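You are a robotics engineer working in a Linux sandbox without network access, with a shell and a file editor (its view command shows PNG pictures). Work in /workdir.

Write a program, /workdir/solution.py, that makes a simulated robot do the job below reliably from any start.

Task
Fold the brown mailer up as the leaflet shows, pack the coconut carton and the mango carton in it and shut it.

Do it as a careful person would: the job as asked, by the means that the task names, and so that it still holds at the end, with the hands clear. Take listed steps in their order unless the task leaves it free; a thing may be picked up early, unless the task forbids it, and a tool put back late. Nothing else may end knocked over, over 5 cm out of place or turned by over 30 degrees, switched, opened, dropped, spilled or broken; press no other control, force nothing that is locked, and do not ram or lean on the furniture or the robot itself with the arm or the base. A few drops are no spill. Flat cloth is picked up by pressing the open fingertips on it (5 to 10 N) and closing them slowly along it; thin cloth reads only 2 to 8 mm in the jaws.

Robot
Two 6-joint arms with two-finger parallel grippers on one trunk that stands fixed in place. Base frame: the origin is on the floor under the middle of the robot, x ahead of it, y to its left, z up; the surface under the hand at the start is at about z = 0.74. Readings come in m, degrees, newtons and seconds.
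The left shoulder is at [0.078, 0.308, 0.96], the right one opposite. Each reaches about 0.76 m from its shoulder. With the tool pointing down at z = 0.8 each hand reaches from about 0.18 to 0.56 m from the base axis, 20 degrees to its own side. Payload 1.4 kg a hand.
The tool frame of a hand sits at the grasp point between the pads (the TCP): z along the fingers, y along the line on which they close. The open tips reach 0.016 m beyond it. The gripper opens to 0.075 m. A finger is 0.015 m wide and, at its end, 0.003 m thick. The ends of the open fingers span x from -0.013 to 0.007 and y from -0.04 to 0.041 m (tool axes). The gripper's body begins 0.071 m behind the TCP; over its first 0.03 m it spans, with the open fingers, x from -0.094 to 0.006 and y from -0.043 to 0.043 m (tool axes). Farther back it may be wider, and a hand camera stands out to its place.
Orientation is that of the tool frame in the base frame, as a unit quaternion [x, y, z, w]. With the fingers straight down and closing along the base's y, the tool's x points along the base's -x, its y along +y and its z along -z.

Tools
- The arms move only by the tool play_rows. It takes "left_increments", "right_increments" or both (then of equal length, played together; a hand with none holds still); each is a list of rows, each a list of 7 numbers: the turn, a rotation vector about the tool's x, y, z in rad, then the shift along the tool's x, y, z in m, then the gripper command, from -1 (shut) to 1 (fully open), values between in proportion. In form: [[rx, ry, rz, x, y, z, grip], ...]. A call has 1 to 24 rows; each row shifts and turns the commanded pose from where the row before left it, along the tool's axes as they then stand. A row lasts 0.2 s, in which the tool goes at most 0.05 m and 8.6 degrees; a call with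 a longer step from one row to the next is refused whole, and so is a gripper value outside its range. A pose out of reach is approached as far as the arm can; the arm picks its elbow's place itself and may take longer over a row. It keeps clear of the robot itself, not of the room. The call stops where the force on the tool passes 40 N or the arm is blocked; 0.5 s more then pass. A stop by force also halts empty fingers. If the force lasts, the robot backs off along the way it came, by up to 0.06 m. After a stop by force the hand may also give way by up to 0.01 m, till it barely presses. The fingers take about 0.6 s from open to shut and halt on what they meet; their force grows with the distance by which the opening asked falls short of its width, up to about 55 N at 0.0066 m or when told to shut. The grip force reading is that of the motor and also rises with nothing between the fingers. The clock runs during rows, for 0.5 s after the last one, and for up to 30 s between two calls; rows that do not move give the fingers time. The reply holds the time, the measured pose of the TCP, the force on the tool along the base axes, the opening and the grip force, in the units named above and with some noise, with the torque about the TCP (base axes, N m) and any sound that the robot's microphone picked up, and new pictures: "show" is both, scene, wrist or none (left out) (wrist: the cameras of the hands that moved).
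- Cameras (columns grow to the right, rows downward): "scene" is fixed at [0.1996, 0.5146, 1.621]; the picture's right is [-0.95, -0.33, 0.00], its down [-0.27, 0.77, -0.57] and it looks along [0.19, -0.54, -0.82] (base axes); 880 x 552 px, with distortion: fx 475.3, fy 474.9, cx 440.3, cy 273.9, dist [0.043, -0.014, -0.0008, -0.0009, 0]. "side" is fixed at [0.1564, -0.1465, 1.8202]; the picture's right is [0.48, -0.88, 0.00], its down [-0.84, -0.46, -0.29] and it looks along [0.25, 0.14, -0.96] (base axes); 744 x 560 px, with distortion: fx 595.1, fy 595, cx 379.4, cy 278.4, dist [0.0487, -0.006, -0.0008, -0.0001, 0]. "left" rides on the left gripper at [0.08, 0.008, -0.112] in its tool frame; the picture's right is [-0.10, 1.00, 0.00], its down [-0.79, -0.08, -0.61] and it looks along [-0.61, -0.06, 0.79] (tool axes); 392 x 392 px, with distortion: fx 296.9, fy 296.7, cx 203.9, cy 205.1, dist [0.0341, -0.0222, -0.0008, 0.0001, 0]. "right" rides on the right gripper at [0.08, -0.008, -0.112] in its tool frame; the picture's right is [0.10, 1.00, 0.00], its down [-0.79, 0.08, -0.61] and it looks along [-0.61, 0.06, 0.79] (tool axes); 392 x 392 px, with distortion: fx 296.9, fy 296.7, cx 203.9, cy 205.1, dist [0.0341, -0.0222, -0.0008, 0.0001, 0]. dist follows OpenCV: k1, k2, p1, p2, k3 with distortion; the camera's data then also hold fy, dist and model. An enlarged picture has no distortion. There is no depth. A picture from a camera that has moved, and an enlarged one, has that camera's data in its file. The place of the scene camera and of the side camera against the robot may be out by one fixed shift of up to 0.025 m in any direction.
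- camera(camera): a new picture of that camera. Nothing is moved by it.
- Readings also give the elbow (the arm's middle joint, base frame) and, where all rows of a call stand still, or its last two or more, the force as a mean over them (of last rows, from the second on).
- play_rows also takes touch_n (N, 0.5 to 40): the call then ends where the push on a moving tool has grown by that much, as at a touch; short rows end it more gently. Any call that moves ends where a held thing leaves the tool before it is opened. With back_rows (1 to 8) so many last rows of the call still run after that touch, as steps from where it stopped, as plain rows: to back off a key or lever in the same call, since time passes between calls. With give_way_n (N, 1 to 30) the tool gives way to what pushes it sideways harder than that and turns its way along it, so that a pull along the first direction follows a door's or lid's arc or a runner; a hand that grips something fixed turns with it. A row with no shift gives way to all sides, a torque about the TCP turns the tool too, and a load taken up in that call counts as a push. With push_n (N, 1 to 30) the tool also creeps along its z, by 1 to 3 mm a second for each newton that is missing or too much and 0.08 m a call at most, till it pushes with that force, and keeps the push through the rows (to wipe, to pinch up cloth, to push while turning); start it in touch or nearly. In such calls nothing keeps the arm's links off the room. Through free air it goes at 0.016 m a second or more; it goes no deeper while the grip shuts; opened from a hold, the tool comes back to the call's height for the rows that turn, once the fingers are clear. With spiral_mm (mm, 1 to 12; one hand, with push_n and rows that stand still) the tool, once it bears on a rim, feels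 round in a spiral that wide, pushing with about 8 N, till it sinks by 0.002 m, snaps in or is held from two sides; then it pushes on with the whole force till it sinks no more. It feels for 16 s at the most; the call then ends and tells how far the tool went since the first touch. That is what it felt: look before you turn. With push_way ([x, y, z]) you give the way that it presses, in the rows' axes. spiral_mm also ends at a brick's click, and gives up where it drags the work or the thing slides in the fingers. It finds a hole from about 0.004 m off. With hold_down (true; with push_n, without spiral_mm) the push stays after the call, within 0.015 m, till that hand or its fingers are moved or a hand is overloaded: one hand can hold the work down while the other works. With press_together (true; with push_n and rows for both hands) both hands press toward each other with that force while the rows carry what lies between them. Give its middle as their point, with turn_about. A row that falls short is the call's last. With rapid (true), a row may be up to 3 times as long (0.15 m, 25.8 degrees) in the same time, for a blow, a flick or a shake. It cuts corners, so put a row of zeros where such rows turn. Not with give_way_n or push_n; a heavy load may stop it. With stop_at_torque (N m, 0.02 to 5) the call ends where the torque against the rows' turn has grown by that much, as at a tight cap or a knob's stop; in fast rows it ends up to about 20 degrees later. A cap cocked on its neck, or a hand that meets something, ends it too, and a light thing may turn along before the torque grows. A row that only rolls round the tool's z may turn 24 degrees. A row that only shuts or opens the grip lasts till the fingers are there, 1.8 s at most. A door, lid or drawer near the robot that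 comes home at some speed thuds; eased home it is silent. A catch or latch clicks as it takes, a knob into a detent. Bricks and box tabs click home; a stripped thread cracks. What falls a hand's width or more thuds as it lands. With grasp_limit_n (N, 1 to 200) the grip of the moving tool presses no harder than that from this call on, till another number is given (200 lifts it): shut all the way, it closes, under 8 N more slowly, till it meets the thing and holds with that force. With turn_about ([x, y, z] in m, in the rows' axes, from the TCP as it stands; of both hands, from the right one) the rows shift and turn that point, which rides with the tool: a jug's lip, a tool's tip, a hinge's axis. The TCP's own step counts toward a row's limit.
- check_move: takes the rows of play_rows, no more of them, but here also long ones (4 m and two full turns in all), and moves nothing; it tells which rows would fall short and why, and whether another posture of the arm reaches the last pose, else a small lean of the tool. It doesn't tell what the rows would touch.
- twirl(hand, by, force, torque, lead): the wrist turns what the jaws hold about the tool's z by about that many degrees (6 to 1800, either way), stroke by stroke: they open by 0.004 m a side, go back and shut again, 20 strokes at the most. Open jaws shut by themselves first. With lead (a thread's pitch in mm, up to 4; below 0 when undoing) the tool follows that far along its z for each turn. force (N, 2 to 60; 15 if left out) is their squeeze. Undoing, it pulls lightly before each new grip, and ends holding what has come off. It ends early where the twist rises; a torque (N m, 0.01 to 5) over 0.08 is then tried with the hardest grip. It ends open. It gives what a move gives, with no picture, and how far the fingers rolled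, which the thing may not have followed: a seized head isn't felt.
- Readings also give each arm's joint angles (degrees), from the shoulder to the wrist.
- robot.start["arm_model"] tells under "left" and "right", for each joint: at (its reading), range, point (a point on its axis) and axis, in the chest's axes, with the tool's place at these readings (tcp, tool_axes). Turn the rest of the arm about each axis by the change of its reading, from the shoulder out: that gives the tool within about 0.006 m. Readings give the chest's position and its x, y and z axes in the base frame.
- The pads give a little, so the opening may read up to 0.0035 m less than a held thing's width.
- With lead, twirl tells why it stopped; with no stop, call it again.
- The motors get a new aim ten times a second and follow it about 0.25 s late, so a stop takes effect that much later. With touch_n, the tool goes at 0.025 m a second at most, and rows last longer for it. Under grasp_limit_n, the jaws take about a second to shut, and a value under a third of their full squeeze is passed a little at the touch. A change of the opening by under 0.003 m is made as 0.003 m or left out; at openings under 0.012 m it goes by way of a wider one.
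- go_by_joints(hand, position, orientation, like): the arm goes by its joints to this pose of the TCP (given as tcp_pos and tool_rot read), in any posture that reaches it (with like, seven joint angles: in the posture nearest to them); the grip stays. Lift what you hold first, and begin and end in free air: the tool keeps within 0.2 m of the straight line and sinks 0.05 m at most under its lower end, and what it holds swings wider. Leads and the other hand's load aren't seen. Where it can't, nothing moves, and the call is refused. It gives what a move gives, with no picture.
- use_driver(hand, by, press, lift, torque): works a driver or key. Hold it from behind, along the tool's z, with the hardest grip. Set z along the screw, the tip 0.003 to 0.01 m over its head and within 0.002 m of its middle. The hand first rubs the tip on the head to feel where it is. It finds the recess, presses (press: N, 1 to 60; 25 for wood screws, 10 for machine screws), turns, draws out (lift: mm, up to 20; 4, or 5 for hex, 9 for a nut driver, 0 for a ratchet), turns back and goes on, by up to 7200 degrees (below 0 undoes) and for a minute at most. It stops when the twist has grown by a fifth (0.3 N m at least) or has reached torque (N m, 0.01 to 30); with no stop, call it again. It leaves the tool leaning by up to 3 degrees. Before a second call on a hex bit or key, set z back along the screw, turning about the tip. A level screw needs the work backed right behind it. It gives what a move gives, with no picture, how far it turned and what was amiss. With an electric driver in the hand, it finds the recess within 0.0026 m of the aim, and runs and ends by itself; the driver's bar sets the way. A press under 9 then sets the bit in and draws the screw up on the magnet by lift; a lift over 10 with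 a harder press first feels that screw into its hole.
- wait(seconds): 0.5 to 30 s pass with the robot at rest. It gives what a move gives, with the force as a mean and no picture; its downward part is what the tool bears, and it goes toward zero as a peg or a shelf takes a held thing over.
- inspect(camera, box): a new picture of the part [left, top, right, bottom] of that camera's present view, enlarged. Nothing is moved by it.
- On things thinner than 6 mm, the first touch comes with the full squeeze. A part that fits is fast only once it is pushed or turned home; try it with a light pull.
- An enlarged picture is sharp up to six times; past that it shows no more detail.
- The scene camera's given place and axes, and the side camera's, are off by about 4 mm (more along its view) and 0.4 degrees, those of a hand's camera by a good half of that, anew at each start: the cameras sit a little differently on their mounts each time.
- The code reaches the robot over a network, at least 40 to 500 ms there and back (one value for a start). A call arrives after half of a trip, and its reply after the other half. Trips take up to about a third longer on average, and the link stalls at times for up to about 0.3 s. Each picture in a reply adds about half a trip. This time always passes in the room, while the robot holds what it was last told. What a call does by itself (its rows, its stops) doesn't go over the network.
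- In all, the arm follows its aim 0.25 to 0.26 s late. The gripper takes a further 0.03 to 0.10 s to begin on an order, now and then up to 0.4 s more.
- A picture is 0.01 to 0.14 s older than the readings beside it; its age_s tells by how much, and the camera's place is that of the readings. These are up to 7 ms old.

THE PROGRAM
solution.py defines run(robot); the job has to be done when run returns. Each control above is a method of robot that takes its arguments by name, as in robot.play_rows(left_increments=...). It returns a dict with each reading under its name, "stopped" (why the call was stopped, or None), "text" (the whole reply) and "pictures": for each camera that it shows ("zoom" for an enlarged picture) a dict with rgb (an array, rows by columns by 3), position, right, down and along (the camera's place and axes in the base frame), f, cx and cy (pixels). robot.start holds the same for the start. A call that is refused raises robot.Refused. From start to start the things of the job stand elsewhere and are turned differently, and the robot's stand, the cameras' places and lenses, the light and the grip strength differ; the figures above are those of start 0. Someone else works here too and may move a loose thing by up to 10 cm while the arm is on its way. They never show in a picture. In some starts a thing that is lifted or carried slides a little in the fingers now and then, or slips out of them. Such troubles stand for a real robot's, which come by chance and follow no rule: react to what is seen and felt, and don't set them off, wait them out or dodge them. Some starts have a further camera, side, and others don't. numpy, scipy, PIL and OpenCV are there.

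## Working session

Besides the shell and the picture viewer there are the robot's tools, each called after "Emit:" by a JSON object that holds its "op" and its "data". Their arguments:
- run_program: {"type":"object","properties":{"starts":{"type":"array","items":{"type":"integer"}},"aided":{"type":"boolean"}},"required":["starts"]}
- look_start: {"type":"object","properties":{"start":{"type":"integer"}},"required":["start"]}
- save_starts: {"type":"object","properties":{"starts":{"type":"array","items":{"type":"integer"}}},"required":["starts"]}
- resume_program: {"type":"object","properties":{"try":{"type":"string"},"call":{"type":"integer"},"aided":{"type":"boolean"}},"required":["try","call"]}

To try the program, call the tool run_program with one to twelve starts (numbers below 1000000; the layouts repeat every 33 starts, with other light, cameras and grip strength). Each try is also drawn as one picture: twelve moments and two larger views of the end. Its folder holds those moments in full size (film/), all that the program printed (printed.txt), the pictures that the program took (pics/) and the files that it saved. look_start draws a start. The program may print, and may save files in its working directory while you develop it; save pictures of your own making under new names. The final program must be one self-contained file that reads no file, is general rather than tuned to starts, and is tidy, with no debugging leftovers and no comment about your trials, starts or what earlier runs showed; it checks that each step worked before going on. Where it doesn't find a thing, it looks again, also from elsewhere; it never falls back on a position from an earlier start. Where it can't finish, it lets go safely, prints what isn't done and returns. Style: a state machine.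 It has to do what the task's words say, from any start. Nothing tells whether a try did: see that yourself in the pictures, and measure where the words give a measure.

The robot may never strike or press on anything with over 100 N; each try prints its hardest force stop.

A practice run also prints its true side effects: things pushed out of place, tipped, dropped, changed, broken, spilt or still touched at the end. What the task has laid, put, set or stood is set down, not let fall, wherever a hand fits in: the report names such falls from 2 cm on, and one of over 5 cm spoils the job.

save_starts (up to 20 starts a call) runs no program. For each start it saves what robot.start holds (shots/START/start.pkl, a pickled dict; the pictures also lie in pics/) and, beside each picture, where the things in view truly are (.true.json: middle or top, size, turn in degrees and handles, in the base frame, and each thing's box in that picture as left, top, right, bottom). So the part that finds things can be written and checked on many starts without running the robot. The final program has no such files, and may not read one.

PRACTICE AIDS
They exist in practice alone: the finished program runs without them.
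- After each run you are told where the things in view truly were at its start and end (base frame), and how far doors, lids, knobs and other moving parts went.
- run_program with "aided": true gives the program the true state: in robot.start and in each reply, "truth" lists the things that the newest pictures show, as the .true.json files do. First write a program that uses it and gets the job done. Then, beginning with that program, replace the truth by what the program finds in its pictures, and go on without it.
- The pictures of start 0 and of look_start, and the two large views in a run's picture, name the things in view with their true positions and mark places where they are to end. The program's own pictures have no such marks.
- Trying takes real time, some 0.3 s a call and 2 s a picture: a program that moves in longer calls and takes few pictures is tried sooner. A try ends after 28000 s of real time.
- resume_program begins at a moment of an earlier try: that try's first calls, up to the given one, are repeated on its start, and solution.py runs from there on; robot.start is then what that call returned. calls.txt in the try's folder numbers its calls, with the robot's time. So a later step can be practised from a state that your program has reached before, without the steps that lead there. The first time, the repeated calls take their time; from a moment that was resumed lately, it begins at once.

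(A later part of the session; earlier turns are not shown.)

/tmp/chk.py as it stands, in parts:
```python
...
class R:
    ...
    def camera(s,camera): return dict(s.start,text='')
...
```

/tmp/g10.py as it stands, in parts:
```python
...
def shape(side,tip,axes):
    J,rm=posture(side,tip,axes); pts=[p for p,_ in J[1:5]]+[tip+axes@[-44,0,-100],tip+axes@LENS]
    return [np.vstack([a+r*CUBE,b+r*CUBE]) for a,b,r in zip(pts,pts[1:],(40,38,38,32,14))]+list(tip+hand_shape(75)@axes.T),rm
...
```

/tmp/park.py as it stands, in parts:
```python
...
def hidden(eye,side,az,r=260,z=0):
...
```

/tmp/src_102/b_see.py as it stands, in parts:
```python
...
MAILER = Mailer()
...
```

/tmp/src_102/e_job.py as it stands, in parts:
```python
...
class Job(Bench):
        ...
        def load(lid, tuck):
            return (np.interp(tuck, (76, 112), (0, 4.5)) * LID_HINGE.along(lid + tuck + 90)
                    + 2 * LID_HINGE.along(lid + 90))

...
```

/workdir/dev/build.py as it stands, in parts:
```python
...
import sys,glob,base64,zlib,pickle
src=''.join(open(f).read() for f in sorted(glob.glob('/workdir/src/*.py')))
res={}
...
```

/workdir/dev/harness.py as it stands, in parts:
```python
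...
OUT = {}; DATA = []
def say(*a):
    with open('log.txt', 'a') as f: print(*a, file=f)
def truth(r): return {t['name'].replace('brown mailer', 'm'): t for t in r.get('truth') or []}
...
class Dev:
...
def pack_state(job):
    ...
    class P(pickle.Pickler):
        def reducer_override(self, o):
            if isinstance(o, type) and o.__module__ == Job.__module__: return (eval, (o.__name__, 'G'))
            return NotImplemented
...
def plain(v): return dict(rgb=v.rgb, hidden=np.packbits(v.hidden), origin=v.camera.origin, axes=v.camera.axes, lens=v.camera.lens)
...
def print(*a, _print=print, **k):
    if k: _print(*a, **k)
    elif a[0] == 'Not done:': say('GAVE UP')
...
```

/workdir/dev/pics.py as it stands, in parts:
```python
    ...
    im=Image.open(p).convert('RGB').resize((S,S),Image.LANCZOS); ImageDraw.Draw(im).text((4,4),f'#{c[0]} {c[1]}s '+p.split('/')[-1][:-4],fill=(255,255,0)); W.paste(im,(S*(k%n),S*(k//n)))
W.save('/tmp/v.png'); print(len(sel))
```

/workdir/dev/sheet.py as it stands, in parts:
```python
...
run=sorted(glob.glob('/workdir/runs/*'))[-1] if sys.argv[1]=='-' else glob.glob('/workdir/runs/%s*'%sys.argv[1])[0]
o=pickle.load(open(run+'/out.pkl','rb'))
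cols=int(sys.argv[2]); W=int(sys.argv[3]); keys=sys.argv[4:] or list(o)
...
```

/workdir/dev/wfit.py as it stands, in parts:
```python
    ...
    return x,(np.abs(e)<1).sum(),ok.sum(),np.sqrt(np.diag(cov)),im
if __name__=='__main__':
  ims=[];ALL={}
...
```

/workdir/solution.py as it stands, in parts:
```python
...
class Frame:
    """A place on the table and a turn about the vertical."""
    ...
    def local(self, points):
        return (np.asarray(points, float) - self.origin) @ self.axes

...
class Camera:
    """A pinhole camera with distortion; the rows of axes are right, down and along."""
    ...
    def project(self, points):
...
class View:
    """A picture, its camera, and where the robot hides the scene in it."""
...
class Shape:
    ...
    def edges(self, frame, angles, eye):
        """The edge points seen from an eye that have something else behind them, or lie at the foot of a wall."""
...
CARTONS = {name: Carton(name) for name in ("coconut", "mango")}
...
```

```bash
cd /workdir && grep -l "isn't in the hand" runs/*/printed.txt runs/*/log.txt 2>/dev/null | sed 's/runs\///' | tr '\n' ' '; echo; for f in $(grep -l "isn't in the hand" runs/*/log.txt); do d=$(dirname $f); grep "isn't in the hand" $f | while read l; do n=$(echo $l | grep -o '#[0-9]*' | tr -d '#'); echo "== $d $(grep -B200 -F "$l" $f | grep -E '^[0-9]+ [a-z]' | tail -1 | cut -c1-30)"; grep -E "^#($((n-2))|$((n-1))|$n) " $d/full.txt | cut -c1-100; done; done 2>/dev/null | head -120
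```

```text
084_start112/printed.txt 084_start118/printed.txt 085_start201/printed.txt 085_start204/printed.txt 085_start207/printed.txt 093_start1089/printed.txt 102_start256047/printed.txt 102_start732438/printed.txt 102_start732455/printed.txt 069_start11/log.txt 072_start4/log.txt 079_start14/log.txt 079_start19/log.txt 081_start14/log.txt 082_start12/log.txt 082_start26/log.txt 082_start29/log.txt 082_start31/log.txt 
== runs/069_start11 
== runs/072_start4 1 lay out the blank #25 58s
#51 114s r tip 209 187 44 |e 2 -1 -2 |F 1 0 -2 |g 45  [372 -56 1 -99/0] 
#52 116s r tip 314 129 45 |e 1 -1 -1 |F 0 1 0 |g 35 STOP stopped in row 8 (right hand): the held thi
#53 118s r tip 312 129 44 |e -1 -1 -2 |F 0 -0 -1 |g 17  [372 -56 1 -99/0] 
== runs/072_start4 18 pack the mango carton #495 
#505 1055s r tip 365 78 38 |e 1 0 -2 |F -1 1 -2 |g 45  [390 -20 1 -87/0] back=89 beR=90 feR=90 front
#506 1059s r tip 260 -13 41 |e 0 2 1 |F 1 -0 -0 |g 23 STOP stopped in row 15 (right hand): the held 
#507 1060s r tip 260 -18 39 |e 0 -3 -1 |F 0 1 -1 |g 7  [390 -20 1 -87/0] back=89 beR=90 feL=90 feR=9
== runs/079_start14 1 lay out the blank #25 58s
#75 171s r tip 636 -228 10 |e 1 2 2 |F -3 -2 1 |g 75  [429 65 1 -57/0] 
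#76 172s r tip 636 -230 8 |e 0 -0 -0 |F -3 -2 1 |g 75  [429 65 1 -57/0] 
#77 179s r tip 633 -234 3 |e -3 -4 -5 |F 2 2 0 |g 0  [429 65 1 -57/0] 
== runs/079_start14 1 lay out the blank (again) #7
#115 262s r tip 608 -267 26 |e -27 -34 18 |F -3 -2 1 |g 75  [429 65 1 -57/0] 
#116 264s r tip 634 -231 9 |e -0 2 1 |F -3 -3 0 |g 75  [429 65 1 -57/0] 
#117 271s r tip 632 -233 6 |e -3 -0 -2 |F 2 2 -0 |g 0  [429 65 1 -57/0] 
== runs/079_start14 1 lay out the blank (again) #1
#139 314s r tip 635 -231 11 |e 1 0 3 |F -0 -1 1 |g 75  [429 65 1 -57/0] 
#140 315s r tip 634 -230 8 |e 0 1 0 |F -1 0 0 |g 75  [429 65 1 -57/0] 
#141 322s r tip 634 -230 7 |e 0 1 -1 |F -2 -2 1 |g 0  [429 65 1 -57/0] 
== runs/079_start14 1 lay out the blank (again) #1
#176 402s r tip 632 -228 10 |e -1 5 2 |F -4 -4 1 |g 75  [429 65 1 -57/0] 
#177 404s r tip 635 -233 7 |e 1 -0 -1 |F -4 -2 0 |g 75  [429 65 1 -57/0] 
#178 410s r tip 633 -235 5 |e -0 -2 -3 |F 0 1 1 |g 0  [429 65 1 -57/0] 
== runs/079_start14 1 lay out the blank (again) #1
#209 487s r tip 606 -267 25 |e -28 -35 17 |F -2 -2 1 |g 75  [429 65 1 -57/0] 
#210 489s r tip 634 -232 8 |e 1 0 -0 |F -4 -3 0 |g 75  [429 65 1 -57/0] 
#211 496s r tip 633 -233 7 |e -0 -0 -1 |F -3 -2 0 |g 0  [429 65 1 -57/0] 
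== runs/079_start14 1 lay out the blank (again) #2
#247 578s r tip 634 -233 5 |e -1 -2 -3 |F 5 3 -0 |g 75  [429 65 1 -57/0] 
#248 579s r tip 636 -230 9 |e 1 1 1 |F -3 -2 0 |g 75  [429 65 1 -57/0] 
#249 586s r tip 632 -231 6 |e -3 -0 -2 |F 3 2 -0 |g 0  [429 65 1 -57/0] 
== runs/079_start14 1 lay out the blank (again) #2
#285 668s r tip 606 -269 24 |e -28 -36 16 |F -3 -1 0 |g 75  [429 65 1 -57/0] 
#286 669s r tip 636 -232 8 |e 2 1 -0 |F -4 -2 1 |g 75  [429 65 1 -57/0] 
#287 676s r tip 633 -234 5 |e -1 -1 -3 |F -2 -2 0 |g 0  [429 65 1 -57/0] 
== runs/079_start14 1 lay out the blank (again) #2
#324 760s r tip 635 -228 11 |e -0 2 3 |F -4 -2 0 |g 75  [429 65 1 -57/0] 
#325 761s r tip 635 -231 7 |e -0 -1 -1 |F -3 -2 1 |g 75  [429 65 1 -57/0] 
#326 768s r tip 633 -235 4 |e -3 -5 -4 |F 1 1 -0 |g 0  [429 65 1 -57/0] 
== runs/079_start19 1 lay out the blank #25 58s
#32 75s r tip -268 271 16 |e -0 -1 1 |F 1 2 1 |g 75  [546 188 1 150/0] 
#33 82s r tip -273 267 21 |e -5 -5 6 |F -0 -2 8 |g 0  [546 188 1 150/0] 
== runs/079_start19 1 lay out the blank (again) #3
#46 114s r tip -285 251 49 |e 0 1 -4 |F -0 0 -2 |g 49  [546 188 1 150/0] 
#47 118s r tip -270 387 50 |e -53 -132 -3 |F 1 0 0 |g 21 STOP stopped in row 8 (right hand): the hel
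#48 121s r tip -221 519 53 |e -4 0 -0 |F -3 -0 -1 |g 0  [546 188 1 150/0] 
== runs/079_start19 19 pack the mango carton #598 
#609 1292s r tip 266 -18 41 |e -4 7 1 |F 0 2 -1 |g 45  [386 14 1 -84/0] back=89 beR=90 feR=90 front=
#610 1294s r tip 178 -15 42 |e -2 5 2 |F 2 -0 1 |g 32 STOP stopped in row 7 (right hand): the held t
#611 1295s r tip 181 -18 41 |e 1 2 1 |F -1 1 -0 |g 15  [386 14 1 -84/0] back=89 beR=90 feR=90 front=
== runs/081_start14 19 pack the mango carton #515 
#525 1063s r tip 269 -25 38 |e -1 -0 -2 |F -1 2 -2 |g 45  [388 3 1 -88/0] back=89 beR=90 feL=90 feR=
#526 1065s r tip 181 -21 40 |e 1 -1 0 |F 1 0 0 |g 35 STOP stopped in row 7 (right hand): the held th
#527 1066s r tip 181 -20 40 |e 1 -0 0 |F -0 1 -0 |g 20  [388 3 1 -88/0] back=89 beR=90 feR=90 front=
== runs/082_start12 1 lay out the blank #32 78s
#41 101s r tip 286 243 7 |e -0 2 -1 |F -0 1 1 |g 46  [410 107 1 -118/0] 
#42 103s r tip 288 243 46 |e 2 1 -0 |F 0 -0 -0 |g 38 STOP stopped in row 5 (right hand): the held th
#43 105s r tip 285 240 43 |e -1 -1 -3 |F -2 3 0 |g 17  [410 107 1 -118/0] 
== runs/082_start26 19 pack the mango carton #526 
#536 1120s r tip 269 -26 40 |e -1 -1 -0 |F -0 2 -3 |g 45  [363 -4 1 -87/0] back=89 beR=90 feL=90 feR
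#537 1122s r tip 179 -19 40 |e -1 1 0 |F 0 -2 0 |g 38 STOP stopped in row 7 (right hand): the held t
#538 1123s r tip 182 -21 40 |e 2 -1 -0 |F 0 1 -0 |g 20  [363 -4 1 -87/0] back=89 beR=90 feR=90 front
== runs/082_start29 19 pack the mango carton #551 
#560 1276s r tip 380 54 38 |e 1 -1 -2 |F 0 1 -2 |g 45  [389 -1 1 -88/0] back=89 beR=90 feR=90 front=
#561 1280s r tip 288 -6 39 |e 18 19 -1 |F -0 3 -0 |g 27 STOP stopped in row 13 (right hand): the hel
#562 1282s r tip 273 -28 39 |e 3 -3 -1 |F 0 2 -1 |g 0  [389 -1 1 -88/0] back=89 beR=90 feL=90 feR=90
== runs/082_start31 1 lay out the blank #32 72s
#42 94s l tip 325 -17 46 |e 1 -0 -0 |F -1 -0 -1 |g 45  [518 -111 1 113/0] 
#43 97s l tip 418 -105 48 |e -56 39 2 |F 0 1 -1 |g 18 STOP stopped in row 7 (left hand): the held th
#44 99s l tip 470 -144 46 |e -4 -0 -0 |F 0 4 1 |g 0  [518 -111 1 113/0] 
== runs/082_start31 1 lay out the blank (again) #4
#55 120s l tip 378 -81 8 |e 1 0 -0 |F -0 1 4 |g 45  [518 -111 1 113/0] 
#56 123s l tip 380 -80 46 |e 2 1 0 |F -1 -0 -1 |g 21 STOP stopped in row 5 (left hand): the held thi
#57 124s l tip 376 -81 44 |e -2 -1 -2 |F 1 3 -0 |g 0  [518 -111 1 113/0] 
== runs/082_start31 19 pack the mango carton #664 
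#675 1310s r tip 269 -26 38 |e -1 -1 -2 |F -1 2 -1 |g 45  [395 5 1 -87/0] back=89 beR=90 feL=90 feR=
#676 1312s r tip 206 -20 41 |e 26 -0 1 |F 0 1 0 |g 24 STOP stopped in row 5 (right hand): the held t
#677 1314s r tip 179 -18 40 |e -1 2 0 |F 1 -1 0 |g 0  [395 5 1 -87/0] back=89 beR=90 feR=90 front=90
```

```bash
cd /workdir && cat > /tmp/e13.py <<'E'
_fit = fit
def fit(views, shape, frame, angles, doubt, windows, *a, **k):
    r = _fit(views, shape, frame, angles, doubt, windows, *a, **k)
    if shape is not MAILER and k.get('share') == 0.0:
        t = truth(Dev.job.link.readings).get(shape.name + ' carton')
        OUT[f'{Dev.count}_close'] = dict(views=[plain(v) for v in views], frame=(frame.x, frame.y, frame.yaw), name=shape.name, true=t, off=Dev.job.dev_off)
        say('  close', shape.name, 'agree %.2f' % r[2], 'est-true', t and '%.1f %.1f %.1f' % (frame.x - t['centre'][0] * 1000 - Dev.job.dev_off[0], frame.y - t['centre'][1] * 1000 - Dev.job.dev_off[1], (frame.yaw - t['yaw'] + 90) % 180 - 90))
    return r
E
python dev/build.py /tmp/e13.py; sed -n 1,200p src/c_fold.py
```

```text
# ---------------------------------------------------------------- the mailer's creases

HINGE_Z = CARD / 2
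WALL_V, WALL = 56.5, 63.5           # creases of the front and back wall; their height
EAR_U, EAR = 89.5, 53.0             # creases of the ears; their length
SIDE_U, SIDE = 93.2, 63.1           # creases of the outer side walls; their height
RIM, INNER = 6.7, 62.0              # width of a side wall's top; height of the inner wall
LID, TUCK = 109.7, 58.0             # lengths of the lid and its tuck flap
WING_U = 82.0                       # creases of the lid's wings
RIGHT, BACK = np.eye(3)[:2]
PEEL_AXES, SPAN = attitude(270, 14, 0), 32.0        # of a hand that lifts a flap


class Crease:
    """A fold line: a point on it, the way its flap lies at 0 degrees, and the way it rises."""

    def __init__(self, point, out, rise):
        self.point, self.out, self.rise = (np.array(each, float) for each in (point, out, rise))

    def along(self, angle):
        return self.out * cosd(angle) + self.rise * sind(angle)

    def at(self, radius, angle, behind=0.0):
        """A point so far out on the flap, and so far behind its middle plane."""
        return self.point + radius * self.along(angle) - behind * self.along(angle + 90)

    def beside(self, angle, radius, u):
        """The crease of a flap on this one's side edge."""
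        return Crease([u, *self.at(radius, angle)[1:]], RIGHT, self.along(angle + 90))

    def astride(self, angle, camera):
        """Tool axes that point down this flap, with the camera toward one end of the crease."""
        z, x = -self.along(angle), np.cross(self.out, self.rise)
        x = x * np.sign(x @ camera)
        return np.stack([x, np.cross(z, x), z], axis=1)


FRONT_WALL = Crease([0, -WALL_V, HINGE_Z], -BACK, UP)
BACK_WALL = Crease([0, WALL_V, HINGE_Z], BACK, UP)
OUTER_WALL = Crease([SIDE_U, 0, HINGE_Z], RIGHT, UP)
LID_HINGE = Crease(BACK_WALL.at(62.9, 90), UP, -BACK)


def inner_wall(outer, rim, v):
    """The inner wall's crease, with the outer wall at one angle and its top at another to it."""
    point = OUTER_WALL.at(SIDE, outer) + RIM * OUTER_WALL.along(outer + rim)
    return Crease(point + v * BACK, RIGHT, UP)


def tuck_flap(lid, u):
    """The tuck flap's crease, with the lid so far from upright."""
    return Crease(LID_HINGE.at(LID, lid) + u * RIGHT, UP, -BACK)


def arc(first, last, step=8.0):
    return np.linspace(first, last, int(abs(last - first) / step) + 2)


class Hand:
    """An arm in the mailer's frame, mirrored so that u grows toward that arm's own side."""

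    def __init__(self, arm, box):
        self.arm, self.box = arm, box
        self.mirror = np.array([arm.side, 1.0, 1.0])

    def vector(self, direction):
        return self.box.axes @ (self.mirror * direction)

    def pose(self, point, axes, opening=0.0, finger=None, force=None):
        """The pose with the fingertips at a point; with finger, only the one on that side."""
        x, z = self.vector(axes[:, 0]), self.vector(axes[:, 2])
        y = np.cross(z, x)
        tip = self.box.world(self.mirror * point)
        if finger is not None:
            tip = tip - y * np.sign(y @ self.vector(finger)) * opening / 2
        pose = self.arm.clear_of_slab(Pose(tip, np.stack([x, y, z], axis=1), opening))
        return pose if force is None else self.arm.exerting(pose, self.vector(force))

    def place(self, finger=None):
        """Where the fingertips are; with finger, only the one on that side."""
        tip, axes = self.arm.pose()[:2]
        if finger is not None:
            tip = tip + axes[:, 1] * np.sign(axes[:, 1] @ self.vector(finger)) * self.arm.gap() / 2
        return self.mirror * self.box.local(tip)

    def axes(self):
        x, _, z = (self.mirror[:, None] * (self.box.axes.T @ self.arm.target().axes)).T
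        return np.stack([x, np.cross(z, x), z], axis=1)

    def go(self, point, axes, opening=0.0, finger=None, step=30.0, rest=0):
        return self.arm.swing(self.pose(point, axes, opening, finger), step, rest)

    def look_from(self, place):
        self.arm.swing(self.arm.within_reach(self.pose(place[:3], attitude(*place[3:]), OPEN)), 30, 2)
        if self.arm.adrift or self.arm.miss() > 6:
            self.arm.learn()

    def arrive(self, way, within=1.5):
        """Goes to the first pose in free air, then exactly to the last."""
        self.arm.swing(way[0])
        self.arm.learn()
        self.arm.follow(way[1:], step=20, rest=1)
        self.arm.settle(within)

    def come_down(self, point, axes, opening=0.0, finger=None, over=95.0):
        self.arrive([self.pose([*point[:2], z], axes, opening, finger) for z in (max(over, point[2]), point[2])])

    def rise(self, to=100.0):
        self.arm.shift(UP * max(0.0, to - self.place()[2]))

    def feel(self, point, axes, opening=0.0, finger=None):
        """Sets a fingertip down on what lies flat at a point; tells at what height that is."""
        with suppress(Blocked):
            self.go(np.array(point) - 5 * UP, axes, opening, finger, step=4, rest=2)
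        return self.place(finger)[2]

    def press(self, u, v, axes, force=23.0):
        """Holds the mailer's floor down with the closed fingertips."""
        self.come_down([u, v, 14], axes)
        level = self.feel([u, v, CARD], axes)
        self.arm.follow([self.pose([u, v, level], axes, force=-0.8 * force * UP)], step=4)
        self.arm.hold_down(force)

    def peel(self, crease, length, push, height):
        """Bends a flap up off the table by the friction of one finger's pad, pressed against its edge."""
        way = [(length + 3, 0), (length - 15, 0)]
        way += [(np.sqrt(length ** 2 - lift ** 2) - push, lift) for lift in (1, 3, 5, 7, *np.arange(9, height + 1, 3))]
        self.go(crease.at(length - 10, 0, -100), PEEL_AXES, SPAN, step=40)
        for beyond, depth in ((7, 1.5), (11, 3.5), (11, 0.5)):
            self.come_down(crease.at(length + beyond, 0, -10), PEEL_AXES, SPAN, crease.out, over=40)
            level = self.feel(crease.at(length + beyond, 0, HINGE_Z), PEEL_AXES, SPAN, crease.out) - HINGE_Z - depth
            poses = [self.pose(crease.at(radius, 0, -level - lift), PEEL_AXES, SPAN, crease.out)
                     for radius, lift in way]
            self.arm.follow(poses, step=4, rest=4)
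            if (self.arm.pose().tip - poses[-1].tip) @ self.vector(crease.out) > 7:
                return

    def under(self, crease, radius, angle, behind):
        """The open hand astride a flap, with its lower finger so far behind it."""
        return self.pose(crease.at(radius, angle, behind), crease.astride(max(angle, 52), -BACK), SPAN, crease.out)

    def scoop(self, crease, length, angle):
        """Gets one finger under a flap that stands a little open, and swings it up between the jaws."""
        axes = crease.astride(min(angle, 52), -BACK)
        self.go(crease.at(length + 14, 0, -18), self.axes(), SPAN, crease.out, step=12)
        self.come_down(crease.at(length + 8, 0, -10), axes, SPAN, crease.out, over=12)
        level = self.feel(crease.at(length + 8, 0, 0), axes, SPAN, crease.out) - HINGE_Z
        level += 1.5 + self.arm.force()[2] / 12     # under a load, the hand reads lower than it is
        way = [self.pose(crease.at(length + beyond, 0, -level), axes, SPAN, crease.out) for beyond in (8, 4, -12)]
        self.arm.follow(way + [self.under(crease, length - 14, each, 1) for each in arc(10, angle)], step=6)

    def straddle(self, crease, length, now, angle):
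        """Takes a flap that stands well open between the jaws, and swings it up to an angle."""
        outside = self.under(crease, length + 22, now, 9)
        self.arrive([outside.moved(70 * UP), outside], 2.5)
        way = [self.under(crease, length - 14, each, 1) for each in arc(now, max(now, angle))]
        self.arm.follow([self.under(crease, length - 14, now, 9)] + way, step=6)

    def raise_ear(self, ear, now):
        if now > 20:
            self.straddle(ear, EAR, now, 52)
        else:
            self.peel(ear, EAR, 25, 30)
            self.scoop(ear, EAR, 52)
```

Emit:
{"op": "run_program", "data": {"starts": [889504,732438,398881,189389,732455], "aided": true}}

```text
start 889504: the program ran to its end; ended at 1643 s after 719 calls; force stops 0; side effects: none; picture: runs/103_start889504/film.png
truly, at the start (base frame, m): brown mailer middle [0.429, -0.141, 0.741], turned -90.0 degrees; coconut carton middle [0.544, 0.231, 0.75], turned -156.0 degrees; brown mailer inside top [0.433, -0.141, 0.743], turned -90.0 degrees; mango carton middle [0.567, -0.379, 0.75], turned -150.0 degrees; brown mailer right inner wall middle [0.43, -0.336, 0.741], turned to 0.0 degrees (shut 90.0, open 0.0); brown mailer right wall top middle [0.43, -0.301, 0.741], turned to 0.0 degrees (shut 90.0, open 0.0); brown mailer right front ear middle [0.343, -0.256, 0.741], turned to -0.0 degrees (shut 90.0, open 0.0); brown mailer right outer wall middle [0.43, -0.266, 0.741], turned to -0.0 degrees (shut 90.0, open 0.0)
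truly, at the end (base frame, m): brown mailer middle [0.406, -0.003, 0.741], turned -89.0 degrees; coconut carton middle [0.399, -0.002, 0.753], turned -92.0 degrees; brown mailer inside top [0.41, -0.003, 0.743], turned -89.0 degrees; mango carton middle [0.398, -0.006, 0.774], turned -86.0 degrees
truly, parts that move: brown mailer right inner wall turns from 90 (shut) to 0 (open) degrees: 0 at the start, 0 to 109.5 on the way, 89.3 at the end; brown mailer right wall top turns from 90 (shut) to 0 (open) degrees: 0 at the start, -0.1 to 97.5 on the way, 90 at the end; brown mailer right front ear turns from 90 (shut) to 0 (open) degrees: -0 at the start, -50 to 153 on the way, 89.5 at the end; brown mailer right outer wall turns from 90 (shut) to 0 (open) degrees: -0 at the start, -0 to 90.4 on the way, 89.6 at the end; brown mailer left inner wall turns from 90 (shut) to 0 (open) degrees: 0 at the start, 0 to 109.8 on the way, 89.6 at the end; brown mailer left wall top turns from 90 (shut) to 0 (open) degrees: 0 at the start, -0.1 to 98.1 on the way, 89.7 at the end; brown mailer left outer wall turns from 90 (shut) to 0 (open) degrees: -0 at the start, -0 to 90.4 on the way, 89.6 at the end; brown mailer left back ear turns from 90 (shut) to 0 (open) degrees: 0 at the start, 0 to 150.4 on the way, 89.5 at the end

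start 732438: the program ran to its end; ended at 1621 s after 743 calls; force stops 1, the hardest at 40 N; side effects: none; picture: runs/103_start732438/film.png
truly, at the start (base frame, m): brown mailer middle [0.466, -0.097, 0.741], turned -122.0 degrees; coconut carton middle [0.612, 0.204, 0.75], turned -109.0 degrees; brown mailer inside top [0.469, -0.099, 0.743], turned -122.0 degrees; mango carton middle [0.536, -0.446, 0.75], turned -73.0 degrees; brown mailer right inner wall middle [0.363, -0.262, 0.741], turned to 0.0 degrees (shut 90.0, open 0.0); brown mailer right wall top middle [0.382, -0.233, 0.741], turned to 0.0 degrees (shut 90.0, open 0.0); brown mailer right outer wall middle [0.4, -0.204, 0.741], turned to -0.0 degrees (shut 90.0, open 0.0)
truly, at the end (base frame, m): brown mailer middle [0.4, 0.007, 0.741], turned -88.0 degrees; coconut carton middle [0.394, 0.007, 0.753], turned -92.0 degrees; mango carton middle [0.393, 0.007, 0.774], turned 94.0 degrees
truly, parts that move: brown mailer right inner wall turns from 90 (shut) to 0 (open) degrees: 0 at the start, 0 to 109.5 on the way, 91.8 at the end; brown mailer right wall top turns from 90 (shut) to 0 (open) degrees: 0 at the start, -0.1 to 98.7 on the way, 87.5 at the end; brown mailer right outer wall turns from 90 (shut) to 0 (open) degrees: -0 at the start, -0.1 to 90.4 on the way, 89.6 at the end; brown mailer left front ear turns from 90 (shut) to 0 (open) degrees: -0 at the start, -47.8 to 153.3 on the way, 89.5 at the end; brown mailer left inner wall turns from 90 (shut) to 0 (open) degrees: 0 at the start, 0 to 110 on the way, 89.5 at the end; brown mailer left wall top turns from 90 (shut) to 0 (open) degrees: 0 at the start, -0.1 to 98.3 on the way, 89.9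 at the end; brown mailer left outer wall turns from 90 (shut) to 0 (open) degrees: -0 at the start, -0 to 90.7 on the way, 89.6 at the end; brown mailer front wall turns from 90 (shut) to 0 (open) degrees: 0 at the start, 0 to 151.8 on the way, 89.3 at the end

start 398881: the program ran to its end; ended at 410 s after 230 calls; force stops 0; side effects: none; picture: runs/103_start398881/film.png
truly, at the start (base frame, m): brown mailer middle [0.449, 0.077, 0.741], turned -128.0 degrees; coconut carton middle [0.611, 0.347, 0.75], turned 160.0 degrees; brown mailer inside top [0.452, 0.074, 0.743], turned -128.0 degrees; mango carton middle [0.689, -0.197, 0.75], turned 47.0 degrees; brown mailer left front ear middle [0.453, 0.221, 0.741], turned to -0.0 degrees (shut 90.0, open 0.0); brown mailer right inner wall middle [0.329, -0.076, 0.741], turned to 0.0 degrees (shut 90.0, open 0.0); brown mailer front wall middle [0.38, 0.131, 0.741], turned to 0.0 degrees (shut 90.0, open 0.0)
truly, at the end (base frame, m): brown mailer middle [0.449, 0.077, 0.741], turned -128.0 degrees; coconut carton middle [0.532, 0.359, 0.75], turned 170.0 degrees; brown mailer inside top [0.452, 0.074, 0.743], turned -128.0 degrees; mango carton middle [0.689, -0.197, 0.75], turned 47.0 degrees
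truly, parts that move: brown mailer left front ear turns from 90 (shut) to 0 (open) degrees: -0 at the start, -0 to -0 on the way, -0 at the end; brown mailer right inner wall turns from 90 (shut) to 0 (open) degrees: 0 at the start, 0 to 0 on the way, 0 at the end; brown mailer front wall turns from 90 (shut) to 0 (open) degrees: 0 at the start, 0 to 0 on the way, 0 at the end; brown mailer left outer wall turns from 90 (shut) to 0 (open) degrees: -0 at the start, -0 to -0 on the way, -0 at the end; brown mailer left wall top turns from 90 (shut) to 0 (open) degrees: 0 at the start, 0 to 0 on the way, 0 at the end; brown mailer left inner wall turns from 90 (shut) to 0 (open) degrees: 0 at the start, 0 to 0 on the way, 0 at the end; brown mailer left back ear turns from 90 (shut) to 0 (open) degrees: 0 at the start, 0 to 0 on the way, 0 at the end; brown mailer right front ear turns from 90 (shut) to 0 (open) degrees: -0 at the start, -0 to -0 on the way, -0 at the end

start 189389: the program ran to its end; ended at 1508 s after 680 calls; force stops 0; side effects: none; picture: runs/103_start189389/film.png
truly, at the start (base frame, m): brown mailer middle [0.42, -0.023, 0.741], turned -24.0 degrees; coconut carton middle [0.627, 0.269, 0.75], turned 39.0 degrees; brown mailer inside top [0.422, -0.02, 0.743], turned -24.0 degrees; mango carton middle [0.465, -0.419, 0.75], turned 118.0 degrees; brown mailer left front ear middle [0.28, -0.056, 0.741], turned to -0.0 degrees (shut 90.0, open 0.0); brown mailer front wall middle [0.384, -0.103, 0.741], turned to 0.0 degrees (shut 90.0, open 0.0); brown mailer left outer wall middle [0.306, 0.028, 0.741], turned to -0.0 degrees (shut 90.0, open 0.0); brown mailer left wall top middle [0.274, 0.042, 0.741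], turned to -0.0 degrees (shut 90.0, open 0.0); brown mailer right front ear middle [0.49, -0.149, 0.741], turned to -0.0 degrees (shut 90.0, open 0.0); brown mailer left inner wall middle [0.243, 0.056, 0.741], turned to -0.0 degrees (shut 90.0, open 0.0); brown mailer right outer wall middle [0.534, -0.074, 0.741], turned to -0.0 degrees (shut 90.0, open 0.0); brown mailer left back ear middle [0.35, 0.103, 0.741], turned to 0.0 degrees (shut 90.0, open 0.0); brown mailer back wall middle [0.456, 0.057, 0.741], turned to -0.0 degrees (shut 90.0, open 0.0); brown mailer right wall top middle [0.566, -0.088, 0.741], turned to 0.0 degrees (shut 90.0, open 0.0); brown mailer right back ear middle [0.56, 0.009, 0.741], turned to 0.0 degrees (shut 90.0, open 0.0); brown mailer right inner wall middle [0.597, -0.102, 0.741], turned to 0.0 degrees (shut 90.0, open 0.0)
truly, at the end (base frame, m): brown mailer middle [0.395, 0.002, 0.741], turned -86.0 degrees; coconut carton middle [0.389, 0.004, 0.753], turned -89.0 degrees; brown mailer inside top [0.399, 0.002, 0.743], turned -86.0 degrees; mango carton middle [0.392, 0.008, 0.774], turned -84.0 degrees
truly, parts that move: brown mailer left front ear turns from 90 (shut) to 0 (open) degrees: -0 at the start, -44.8 to 152.4 on the way, 89.5 at the end; brown mailer front wall turns from 90 (shut) to 0 (open) degrees: 0 at the start, 0 to 151 on the way, 89.3 at the end; brown mailer left outer wall turns from 90 (shut) to 0 (open) degrees: -0 at the start, -0 to 90.5 on the way, 89.6 at the end; brown mailer left wall top turns from 90 (shut) to 0 (open) degrees: -0 at the start, -0 to 97.8 on the way, 88.7 at the end; brown mailer right front ear turns from 90 (shut) to 0 (open) degrees: -0 at the start, -44.9 to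 153.1 on the way, 89.5 at the end; brown mailer left inner wall turns from 90 (shut) to 0 (open) degrees: -0 at the start, -0 to 108.8 on the way, 90.7 at the end; brown mailer right outer wall turns from 90 (shut) to 0 (open) degrees: -0 at the start, -0 to 90.4 on the way, 89.6 at the end; brown mailer left back ear turns from 90 (shut) to 0 (open) degrees: 0 at the start, 0 to 150.7 on the way, 89.5 at the end

start 732455: the program ran to its end; ended at 1343 s after 674 calls; force stops 0; side effects: none; picture: runs/103_start732455/film.png
truly, at the start (base frame, m): brown mailer middle [0.413, 0.069, 0.741], turned -86.0 degrees; coconut carton middle [0.592, 0.334, 0.75], turned -135.0 degrees; brown mailer inside top [0.417, 0.069, 0.743], turned -86.0 degrees; mango carton middle [0.618, -0.177, 0.75], turned -88.0 degrees; brown mailer left inner wall middle [0.4, 0.262, 0.741], turned to 0.0 degrees (shut 90.0, open 0.0); brown mailer right inner wall middle [0.426, -0.125, 0.741], turned to 0.0 degrees (shut 90.0, open 0.0); brown mailer left wall top middle [0.402, 0.228, 0.741], turned to 0.0 degrees (shut 90.0, open 0.0); brown mailer left front ear middle [0.319, 0.177, 0.741], turned to -0.0 degrees (shut 90.0, open 0.0); brown mailer left outer wall middle [0.404, 0.193, 0.741], turned to -0.0 degrees (shut 90.0, open 0.0); brown mailer right wall top middle [0.424, -0.091, 0.741], turned to 0.0 degrees (shut 90.0, open 0.0); brown mailer right front ear middle [0.334, -0.052, 0.741], turned to -0.0 degrees (shut 90.0, open 0.0)
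truly, at the end (base frame, m): brown mailer middle [0.4, -0.004, 0.741], turned -89.0 degrees; coconut carton middle [0.394, -0.004, 0.753], turned 89.0 degrees; brown mailer inside top [0.404, -0.004, 0.743], turned -89.0 degrees; mango carton middle [0.393, -0.005, 0.774], turned 94.0 degrees
truly, parts that move: brown mailer left inner wall turns from 90 (shut) to 0 (open) degrees: 0 at the start, 0 to 109.4 on the way, 90.3 at the end; brown mailer right inner wall turns from 90 (shut) to 0 (open) degrees: 0 at the start, 0 to 106.8 on the way, 88.6 at the end; brown mailer left wall top turns from 90 (shut) to 0 (open) degrees: 0 at the start, -0.1 to 98 on the way, 89.1 at the end; brown mailer left front ear turns from 90 (shut) to 0 (open) degrees: -0 at the start, -43.5 to 153.1 on the way, 89.5 at the end; brown mailer left outer wall turns from 90 (shut) to 0 (open) degrees: -0 at the start, -0 to 90.5 on the way, 89.6 at the end; brown mailer right wall top turns from 90 (shut) to 0 (open) degrees: 0 at the start, -0.1 to 98 on the way, 90.8 at the end; brown mailer right front ear turns from 90 (shut) to 0 (open) degrees: -0 at the start, -43.7 to 152.9 on the way, 89.5 at the end; brown mailer left back ear turns from 90 (shut) to 0 (open) degrees: 0 at the start, 0 to 148.7 on the way, 89.5 at the end
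```

```bash
cd /workdir; grep -h "close" runs/103_start398881/log.txt | head -12; echo; for s in 889504 732438 189389 732455; do grep -h "close" runs/103_start$s/log.txt | tr '\n' ';'; echo; done; for s in 889504 732438 189389 732455; do echo == $s; for n in 15 17; do grep -A14 "^$n roll" runs/103_start$s/full.txt | sed -n 7,13p | sed 's/back=[0-9]* //; s/be[LR]=[0-9]* //g; s/fe[LR]=[0-9]* //g; s/front=[0-9]* //; s/STOP.*\[/STOP [/; s/\[.*\]//; s/|O[^[a-z]*//; s/^#[0-9]* [0-9]*s //; s/inR=[89][0-9] out/out/' | awk -v s=$([ $n = 15 ] && echo R || echo L) '{o=""; for(i=1;i<=NF;i++){ if ($i ~ /=/) { if ($i ~ s"=") o=o" "$i } else o=o" "$i }; print o}' | sed -n 2,5p; echo; done; done
```

```text
  close coconut agree 0.99 est-true 3.4 4.6 0.8
  close mango agree 0.35 est-true 6.5 1.6 1.4
  close mango agree 0.29 est-true 11.4 0.0 -4.4
  close mango agree 0.31 est-true 7.1 1.8 1.5
  close mango agree 0.34 est-true 7.1 0.8 1.2
  close mango agree 0.28 est-true 6.8 1.2 1.3
  close mango agree 0.34 est-true 6.5 2.5 1.5
  close mango agree 0.31 est-true 7.3 1.0 1.1
  close mango agree 0.23 est-true 7.0 1.0 1.4
  close mango agree 0.26 est-true 7.2 2.9 1.6
  close mango agree 0.33 est-true 6.5 1.2 1.3
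  close mango agree 0.30 est-true 6.7 3.3 1.7

  close coconut agree 1.00 est-true 2.6 1.3 -0.3;  close mango agree 0.76 est-true -1.7 -4.8 -0.6;  close coconut agree 0.99 est-true 3.2 -0.2 -0.7;  close coconut agree 0.89 est-true 1.6 -0.4 -0.6;  close mango agree 0.83 est-true -1.5 -0.4 -0.4;
  close coconut agree 0.93 est-true 3.6 2.4 -0.4;  close coconut agree 0.99 est-true 4.0 -0.7 -0.3;  close mango agree 0.74 est-true -6.4 -0.5 -0.9;
  close coconut agree 0.00 est-true -6.2 -61.6 -1.0;  close coconut agree 0.82 est-true 3.6 3.1 -0.6;  close coconut agree 0.99 est-true 2.2 0.5 -0.4;  close mango agree 0.70 est-true 0.1 -1.2 -0.8;
  close coconut agree 0.85 est-true 1.0 3.8 -0.0;  close mango agree 0.71 est-true 4.0 2.6 0.1;  close coconut agree 0.99 est-true -3.8 3.0 0.9;  close mango agree 0.79 est-true 6.0 -0.2 0.6;
== 889504
 r tip 108 23 75 |e -2 -0 -2 |F 2 -1 5 |g 75 inR=22 outR=90 topR=60
 r tip 104 23 68 |e 3 0 0 |F 1 -1 4 |g 72 inR=22 outR=84 topR=83
 r tip 83 28 63 |e -2 5 4 |F -1 -0 6 |g 47 inR=28 outR=80 topR=83
 r tip 78 25 47 |e 1 2 1 |F 0 1 3 |g 36 inR=59 outR=86 topR=77

 l tip -113 23 76 |e -3 0 -0 |F -2 -1 4 |g 75 inL=18 outL=90 topL=57
 l tip -103 23 67 |e -1 0 -0 |F -1 -2 2 |g 72 inL=19 outL=84 topL=86
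 l tip -83 26 62 |e 2 3 4 |F -0 -1 4 |g 48 inL=24 outL=81 topL=85
 l tip -78 24 47 |e 0 1 1 |F 0 1 3 |g 37 inL=41 outL=88 topL=90

== 732438
 r tip 118 23 80 |e -1 -0 -1 |F 3 -3 5 |g 74 inR=25 outR=90 topR=33
 r tip 112 25 77 |e 2 2 0 |F 3 -1 6 |g 74 inR=25 outR=90 topR=50
 r tip 104 24 68 |e 2 1 0 |F 2 -1 4 |g 75 inR=25 outR=89 topR=76
 r tip 82 26 62 |e -3 3 4 |F 0 -1 6 |g 52 inR=32 outR=79 topR=80

 l tip -122 24 77 |e -12 1 0 |F -8 -4 11 |g 74 inL=8 outL=90 topL=21
 l tip -113 29 74 |e -11 6 6 |F -6 -5 15 |g 74 inL=5 outL=91 topL=60
 l tip -75 24 59 |e 10 1 1 |F 0 -2 5 |g 49 inL=19 outL=85 topL=91
 l tip -75 19 42 |e 3 -4 -3 |F -1 -2 4 |g 35 inL=38 outL=90 topL=98

== 189389
 r tip 117 22 79 |e -2 -1 -1 |F 5 -1 5 |g 75 inR=24 outR=90 topR=36
 r tip 113 24 77 |e 3 1 -0 |F 4 -0 6 |g 75 inR=24 outR=90 topR=52
 r tip 104 22 67 |e 3 -1 -1 |F 1 -0 3 |g 75 inR=24 outR=82 topR=83
 r tip 83 29 63 |e -2 6 5 |F 0 1 5 |g 47 inR=30 outR=79 topR=81

 l tip -114 24 77 |e -4 1 -0 |F -3 -1 6 |g 75 inL=14 outL=90 topL=56
 l tip -103 24 67 |e -2 1 -1 |F -1 -1 4 |g 75 inL=17 outL=82 topL=90
 l tip -80 27 62 |e 5 4 4 |F 1 -0 4 |g 51 inL=25 outL=82 topL=86
 l tip -76 27 48 |e 2 4 2 |F 2 2 3 |g 37 inL=59 outL=86 topL=75

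== 732455
 r tip 111 24 78 |e 1 1 1 |F 1 -2 5 |g 75 inR=23 outR=90 topR=50
 r tip 104 23 69 |e 2 0 1 |F 0 0 4 |g 72 inR=23 outR=90 topR=75
 r tip 84 29 63 |e -1 6 5 |F -0 -1 5 |g 47 inR=27 outR=79 topR=83
 r tip 78 25 48 |e 0 2 2 |F 1 2 3 |g 38 inR=48 outR=87 topR=83

 l tip -124 23 79 |e -5 0 -2 |F -8 -3 10 |g 74 inL=11 outL=90 topL=18
 l tip -120 23 77 |e -10 -0 0 |F -6 -2 8 |g 74 inL=11 outL=90 topL=46
 l tip -99 22 66 |e 2 -1 -1 |F -1 -1 4 |g 75 inL=14 outL=90 topL=84
 l tip -80 24 60 |e 5 1 2 |F -2 -1 4 |g 46 inL=21 outL=84 topL=89
```

```bash
cd /workdir && cp /tmp/src_093/e_job.py src/e_job.py && diff <(cat src/*.py) /tmp/solution_093.py && cat src/*.py > solution.py && cat > /tmp/close.py <<'E'
import pickle,glob,numpy as np,cv2
G={'__name__':'sol'}; exec(''.join(open(f).read() for f in sorted(glob.glob('/workdir/src/*.py'))),G); globals().update({k:v for k,v in G.items() if not k.startswith('__')})
def mkview(d):
    v=View(dict(rgb=d['rgb'],position=[0,0,0],right=[1,0,0],down=[0,1,0],along=[0,0,1],f=1,cx=0,cy=0)); v.camera=Camera(d['origin'],d['axes'],d['lens'])
    v.hidden=np.unpackbits(d['hidden'])[:v.hidden.size].reshape(v.hidden.shape); return v
if __name__=='__main__':
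  tiles=[]
  for run in sorted(glob.glob('/workdir/runs/103_*')):
    O=pickle.load(open(run+'/out.pkl','rb')); n=0
    for k,d in O.items():
        if not k.endswith('close'): continue
        n+=1
        if n>5: break
        v=mkview(d['views'][0]); S=CARTONS[d['name']]; F=Frame(*d['frame']); t=d['true']
        T=Frame(t['centre'][0]*1000+d['off'][0],t['centre'][1]*1000+d['off'][1],t['yaw'])
        out=[]
        for doubt,w in ((2.0,(8,5,3)),(5.0,(16,10,6,4,3))):
            f,_,a=fit([v],S,F,{},doubt,w,share=0.0); out.append('%.2f moved %s'%(a,F.local(f.origin)[:2].round(0)))
        print(run[-6:],k,d['name'],'true',F.local(T.origin)[:2].round(0),' | '.join(out))
        if run.endswith('398881') and n<4 or run.endswith('732438') and n==3:
            im=v.rgb.copy()
            for fr,c in ((F,(0,255,0)),(f,(255,0,255))):
                e=S.edges(fr,{},v.camera.origin)
                for p in v.camera.project(e.points[e.free]): cv2.circle(im,(int(p[0]),int(p[1])),1,c,-1)
            L=v.likeness[d['name']]; tiles.append(np.vstack([im,np.repeat(np.clip((L-np.median(L))*80+80,0,255).astype(np.uint8)[...,None],3,2)]))
  cv2.imwrite('/tmp/v.png',np.hstack(tiles)[...,::-1])
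E
python /tmp/close.py
```

```text
189389 40_close coconut true [43. 45.] 0.00 moved [0. 0.] | 0.00 moved [0. 0.]
189389 46_close coconut true [-5. -0.] 0.82 moved [4. 1.] | 0.83 moved [4. 1.]
189389 496_close coconut true [-2. -1.] 0.99 moved [1. 0.] | 0.99 moved [1. 0.]
189389 519_close mango true [-1.  0.] 0.70 moved [ 0. -2.] | 0.71 moved [ 0. -2.]
398881 40_close coconut true [-2. -5.] 0.99 moved [-2. -2.] | 0.99 moved [-2. -2.]
398881 55_close mango true [-6.  4.] 0.35 moved [2. 0.] | 0.35 moved [2. 0.]
398881 62_close mango true [-8.  8.] 0.29 moved [0. 6.] | 0.28 moved [0. 6.]
398881 71_close mango true [-6.  4.] 0.31 moved [2. 0.] | 0.31 moved [2. 0.]
398881 83_close mango true [-5.  5.] 0.34 moved [2. 2.] | 0.35 moved [2. 1.]
732438 42_close coconut true [-3.  3.] 0.93 moved [2. 1.] | 0.94 moved [2. 1.]
732438 551_close coconut true [-4.  1.] 0.99 moved [1. 1.] | 0.99 moved [1. 1.]
732438 575_close mango true [1. 6.] 0.74 moved [2. 1.] | 0.74 moved [2. 1.]
732455 39_close coconut true [-3. -2.] 0.85 moved [0. 1.] | 0.85 moved [0. 1.]
732455 59_close mango true [-2.  4.] 0.71 moved [-0. -2.] | 0.70 moved [-0. -2.]
732455 488_close coconut true [ 4. -3.] 0.99 moved [0. 1.] | 0.99 moved [0. 1.]
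732455 512_close mango true [-6.  0.] 0.79 moved [-1.  1.] | 0.76 moved [-1.  1.]
889504 39_close coconut true [-3. -0.] 1.00 moved [1. 1.] | 1.00 moved [1. 1.]
889504 59_close mango true [4. 3.] 0.76 moved [0. 1.] | 0.76 moved [0. 1.]
889504 501_close coconut true [-3.  0.] 0.99 moved [-1.  1.] | 0.99 moved [-1.  1.]
889504 532_close coconut true [0. 2.] 0.89 moved [0. 0.] | 0.89 moved [0. 0.]
889504 559_close mango true [1. 0.] 0.83 moved [-1.  1.] | 0.83 moved [-1.  1.]
```

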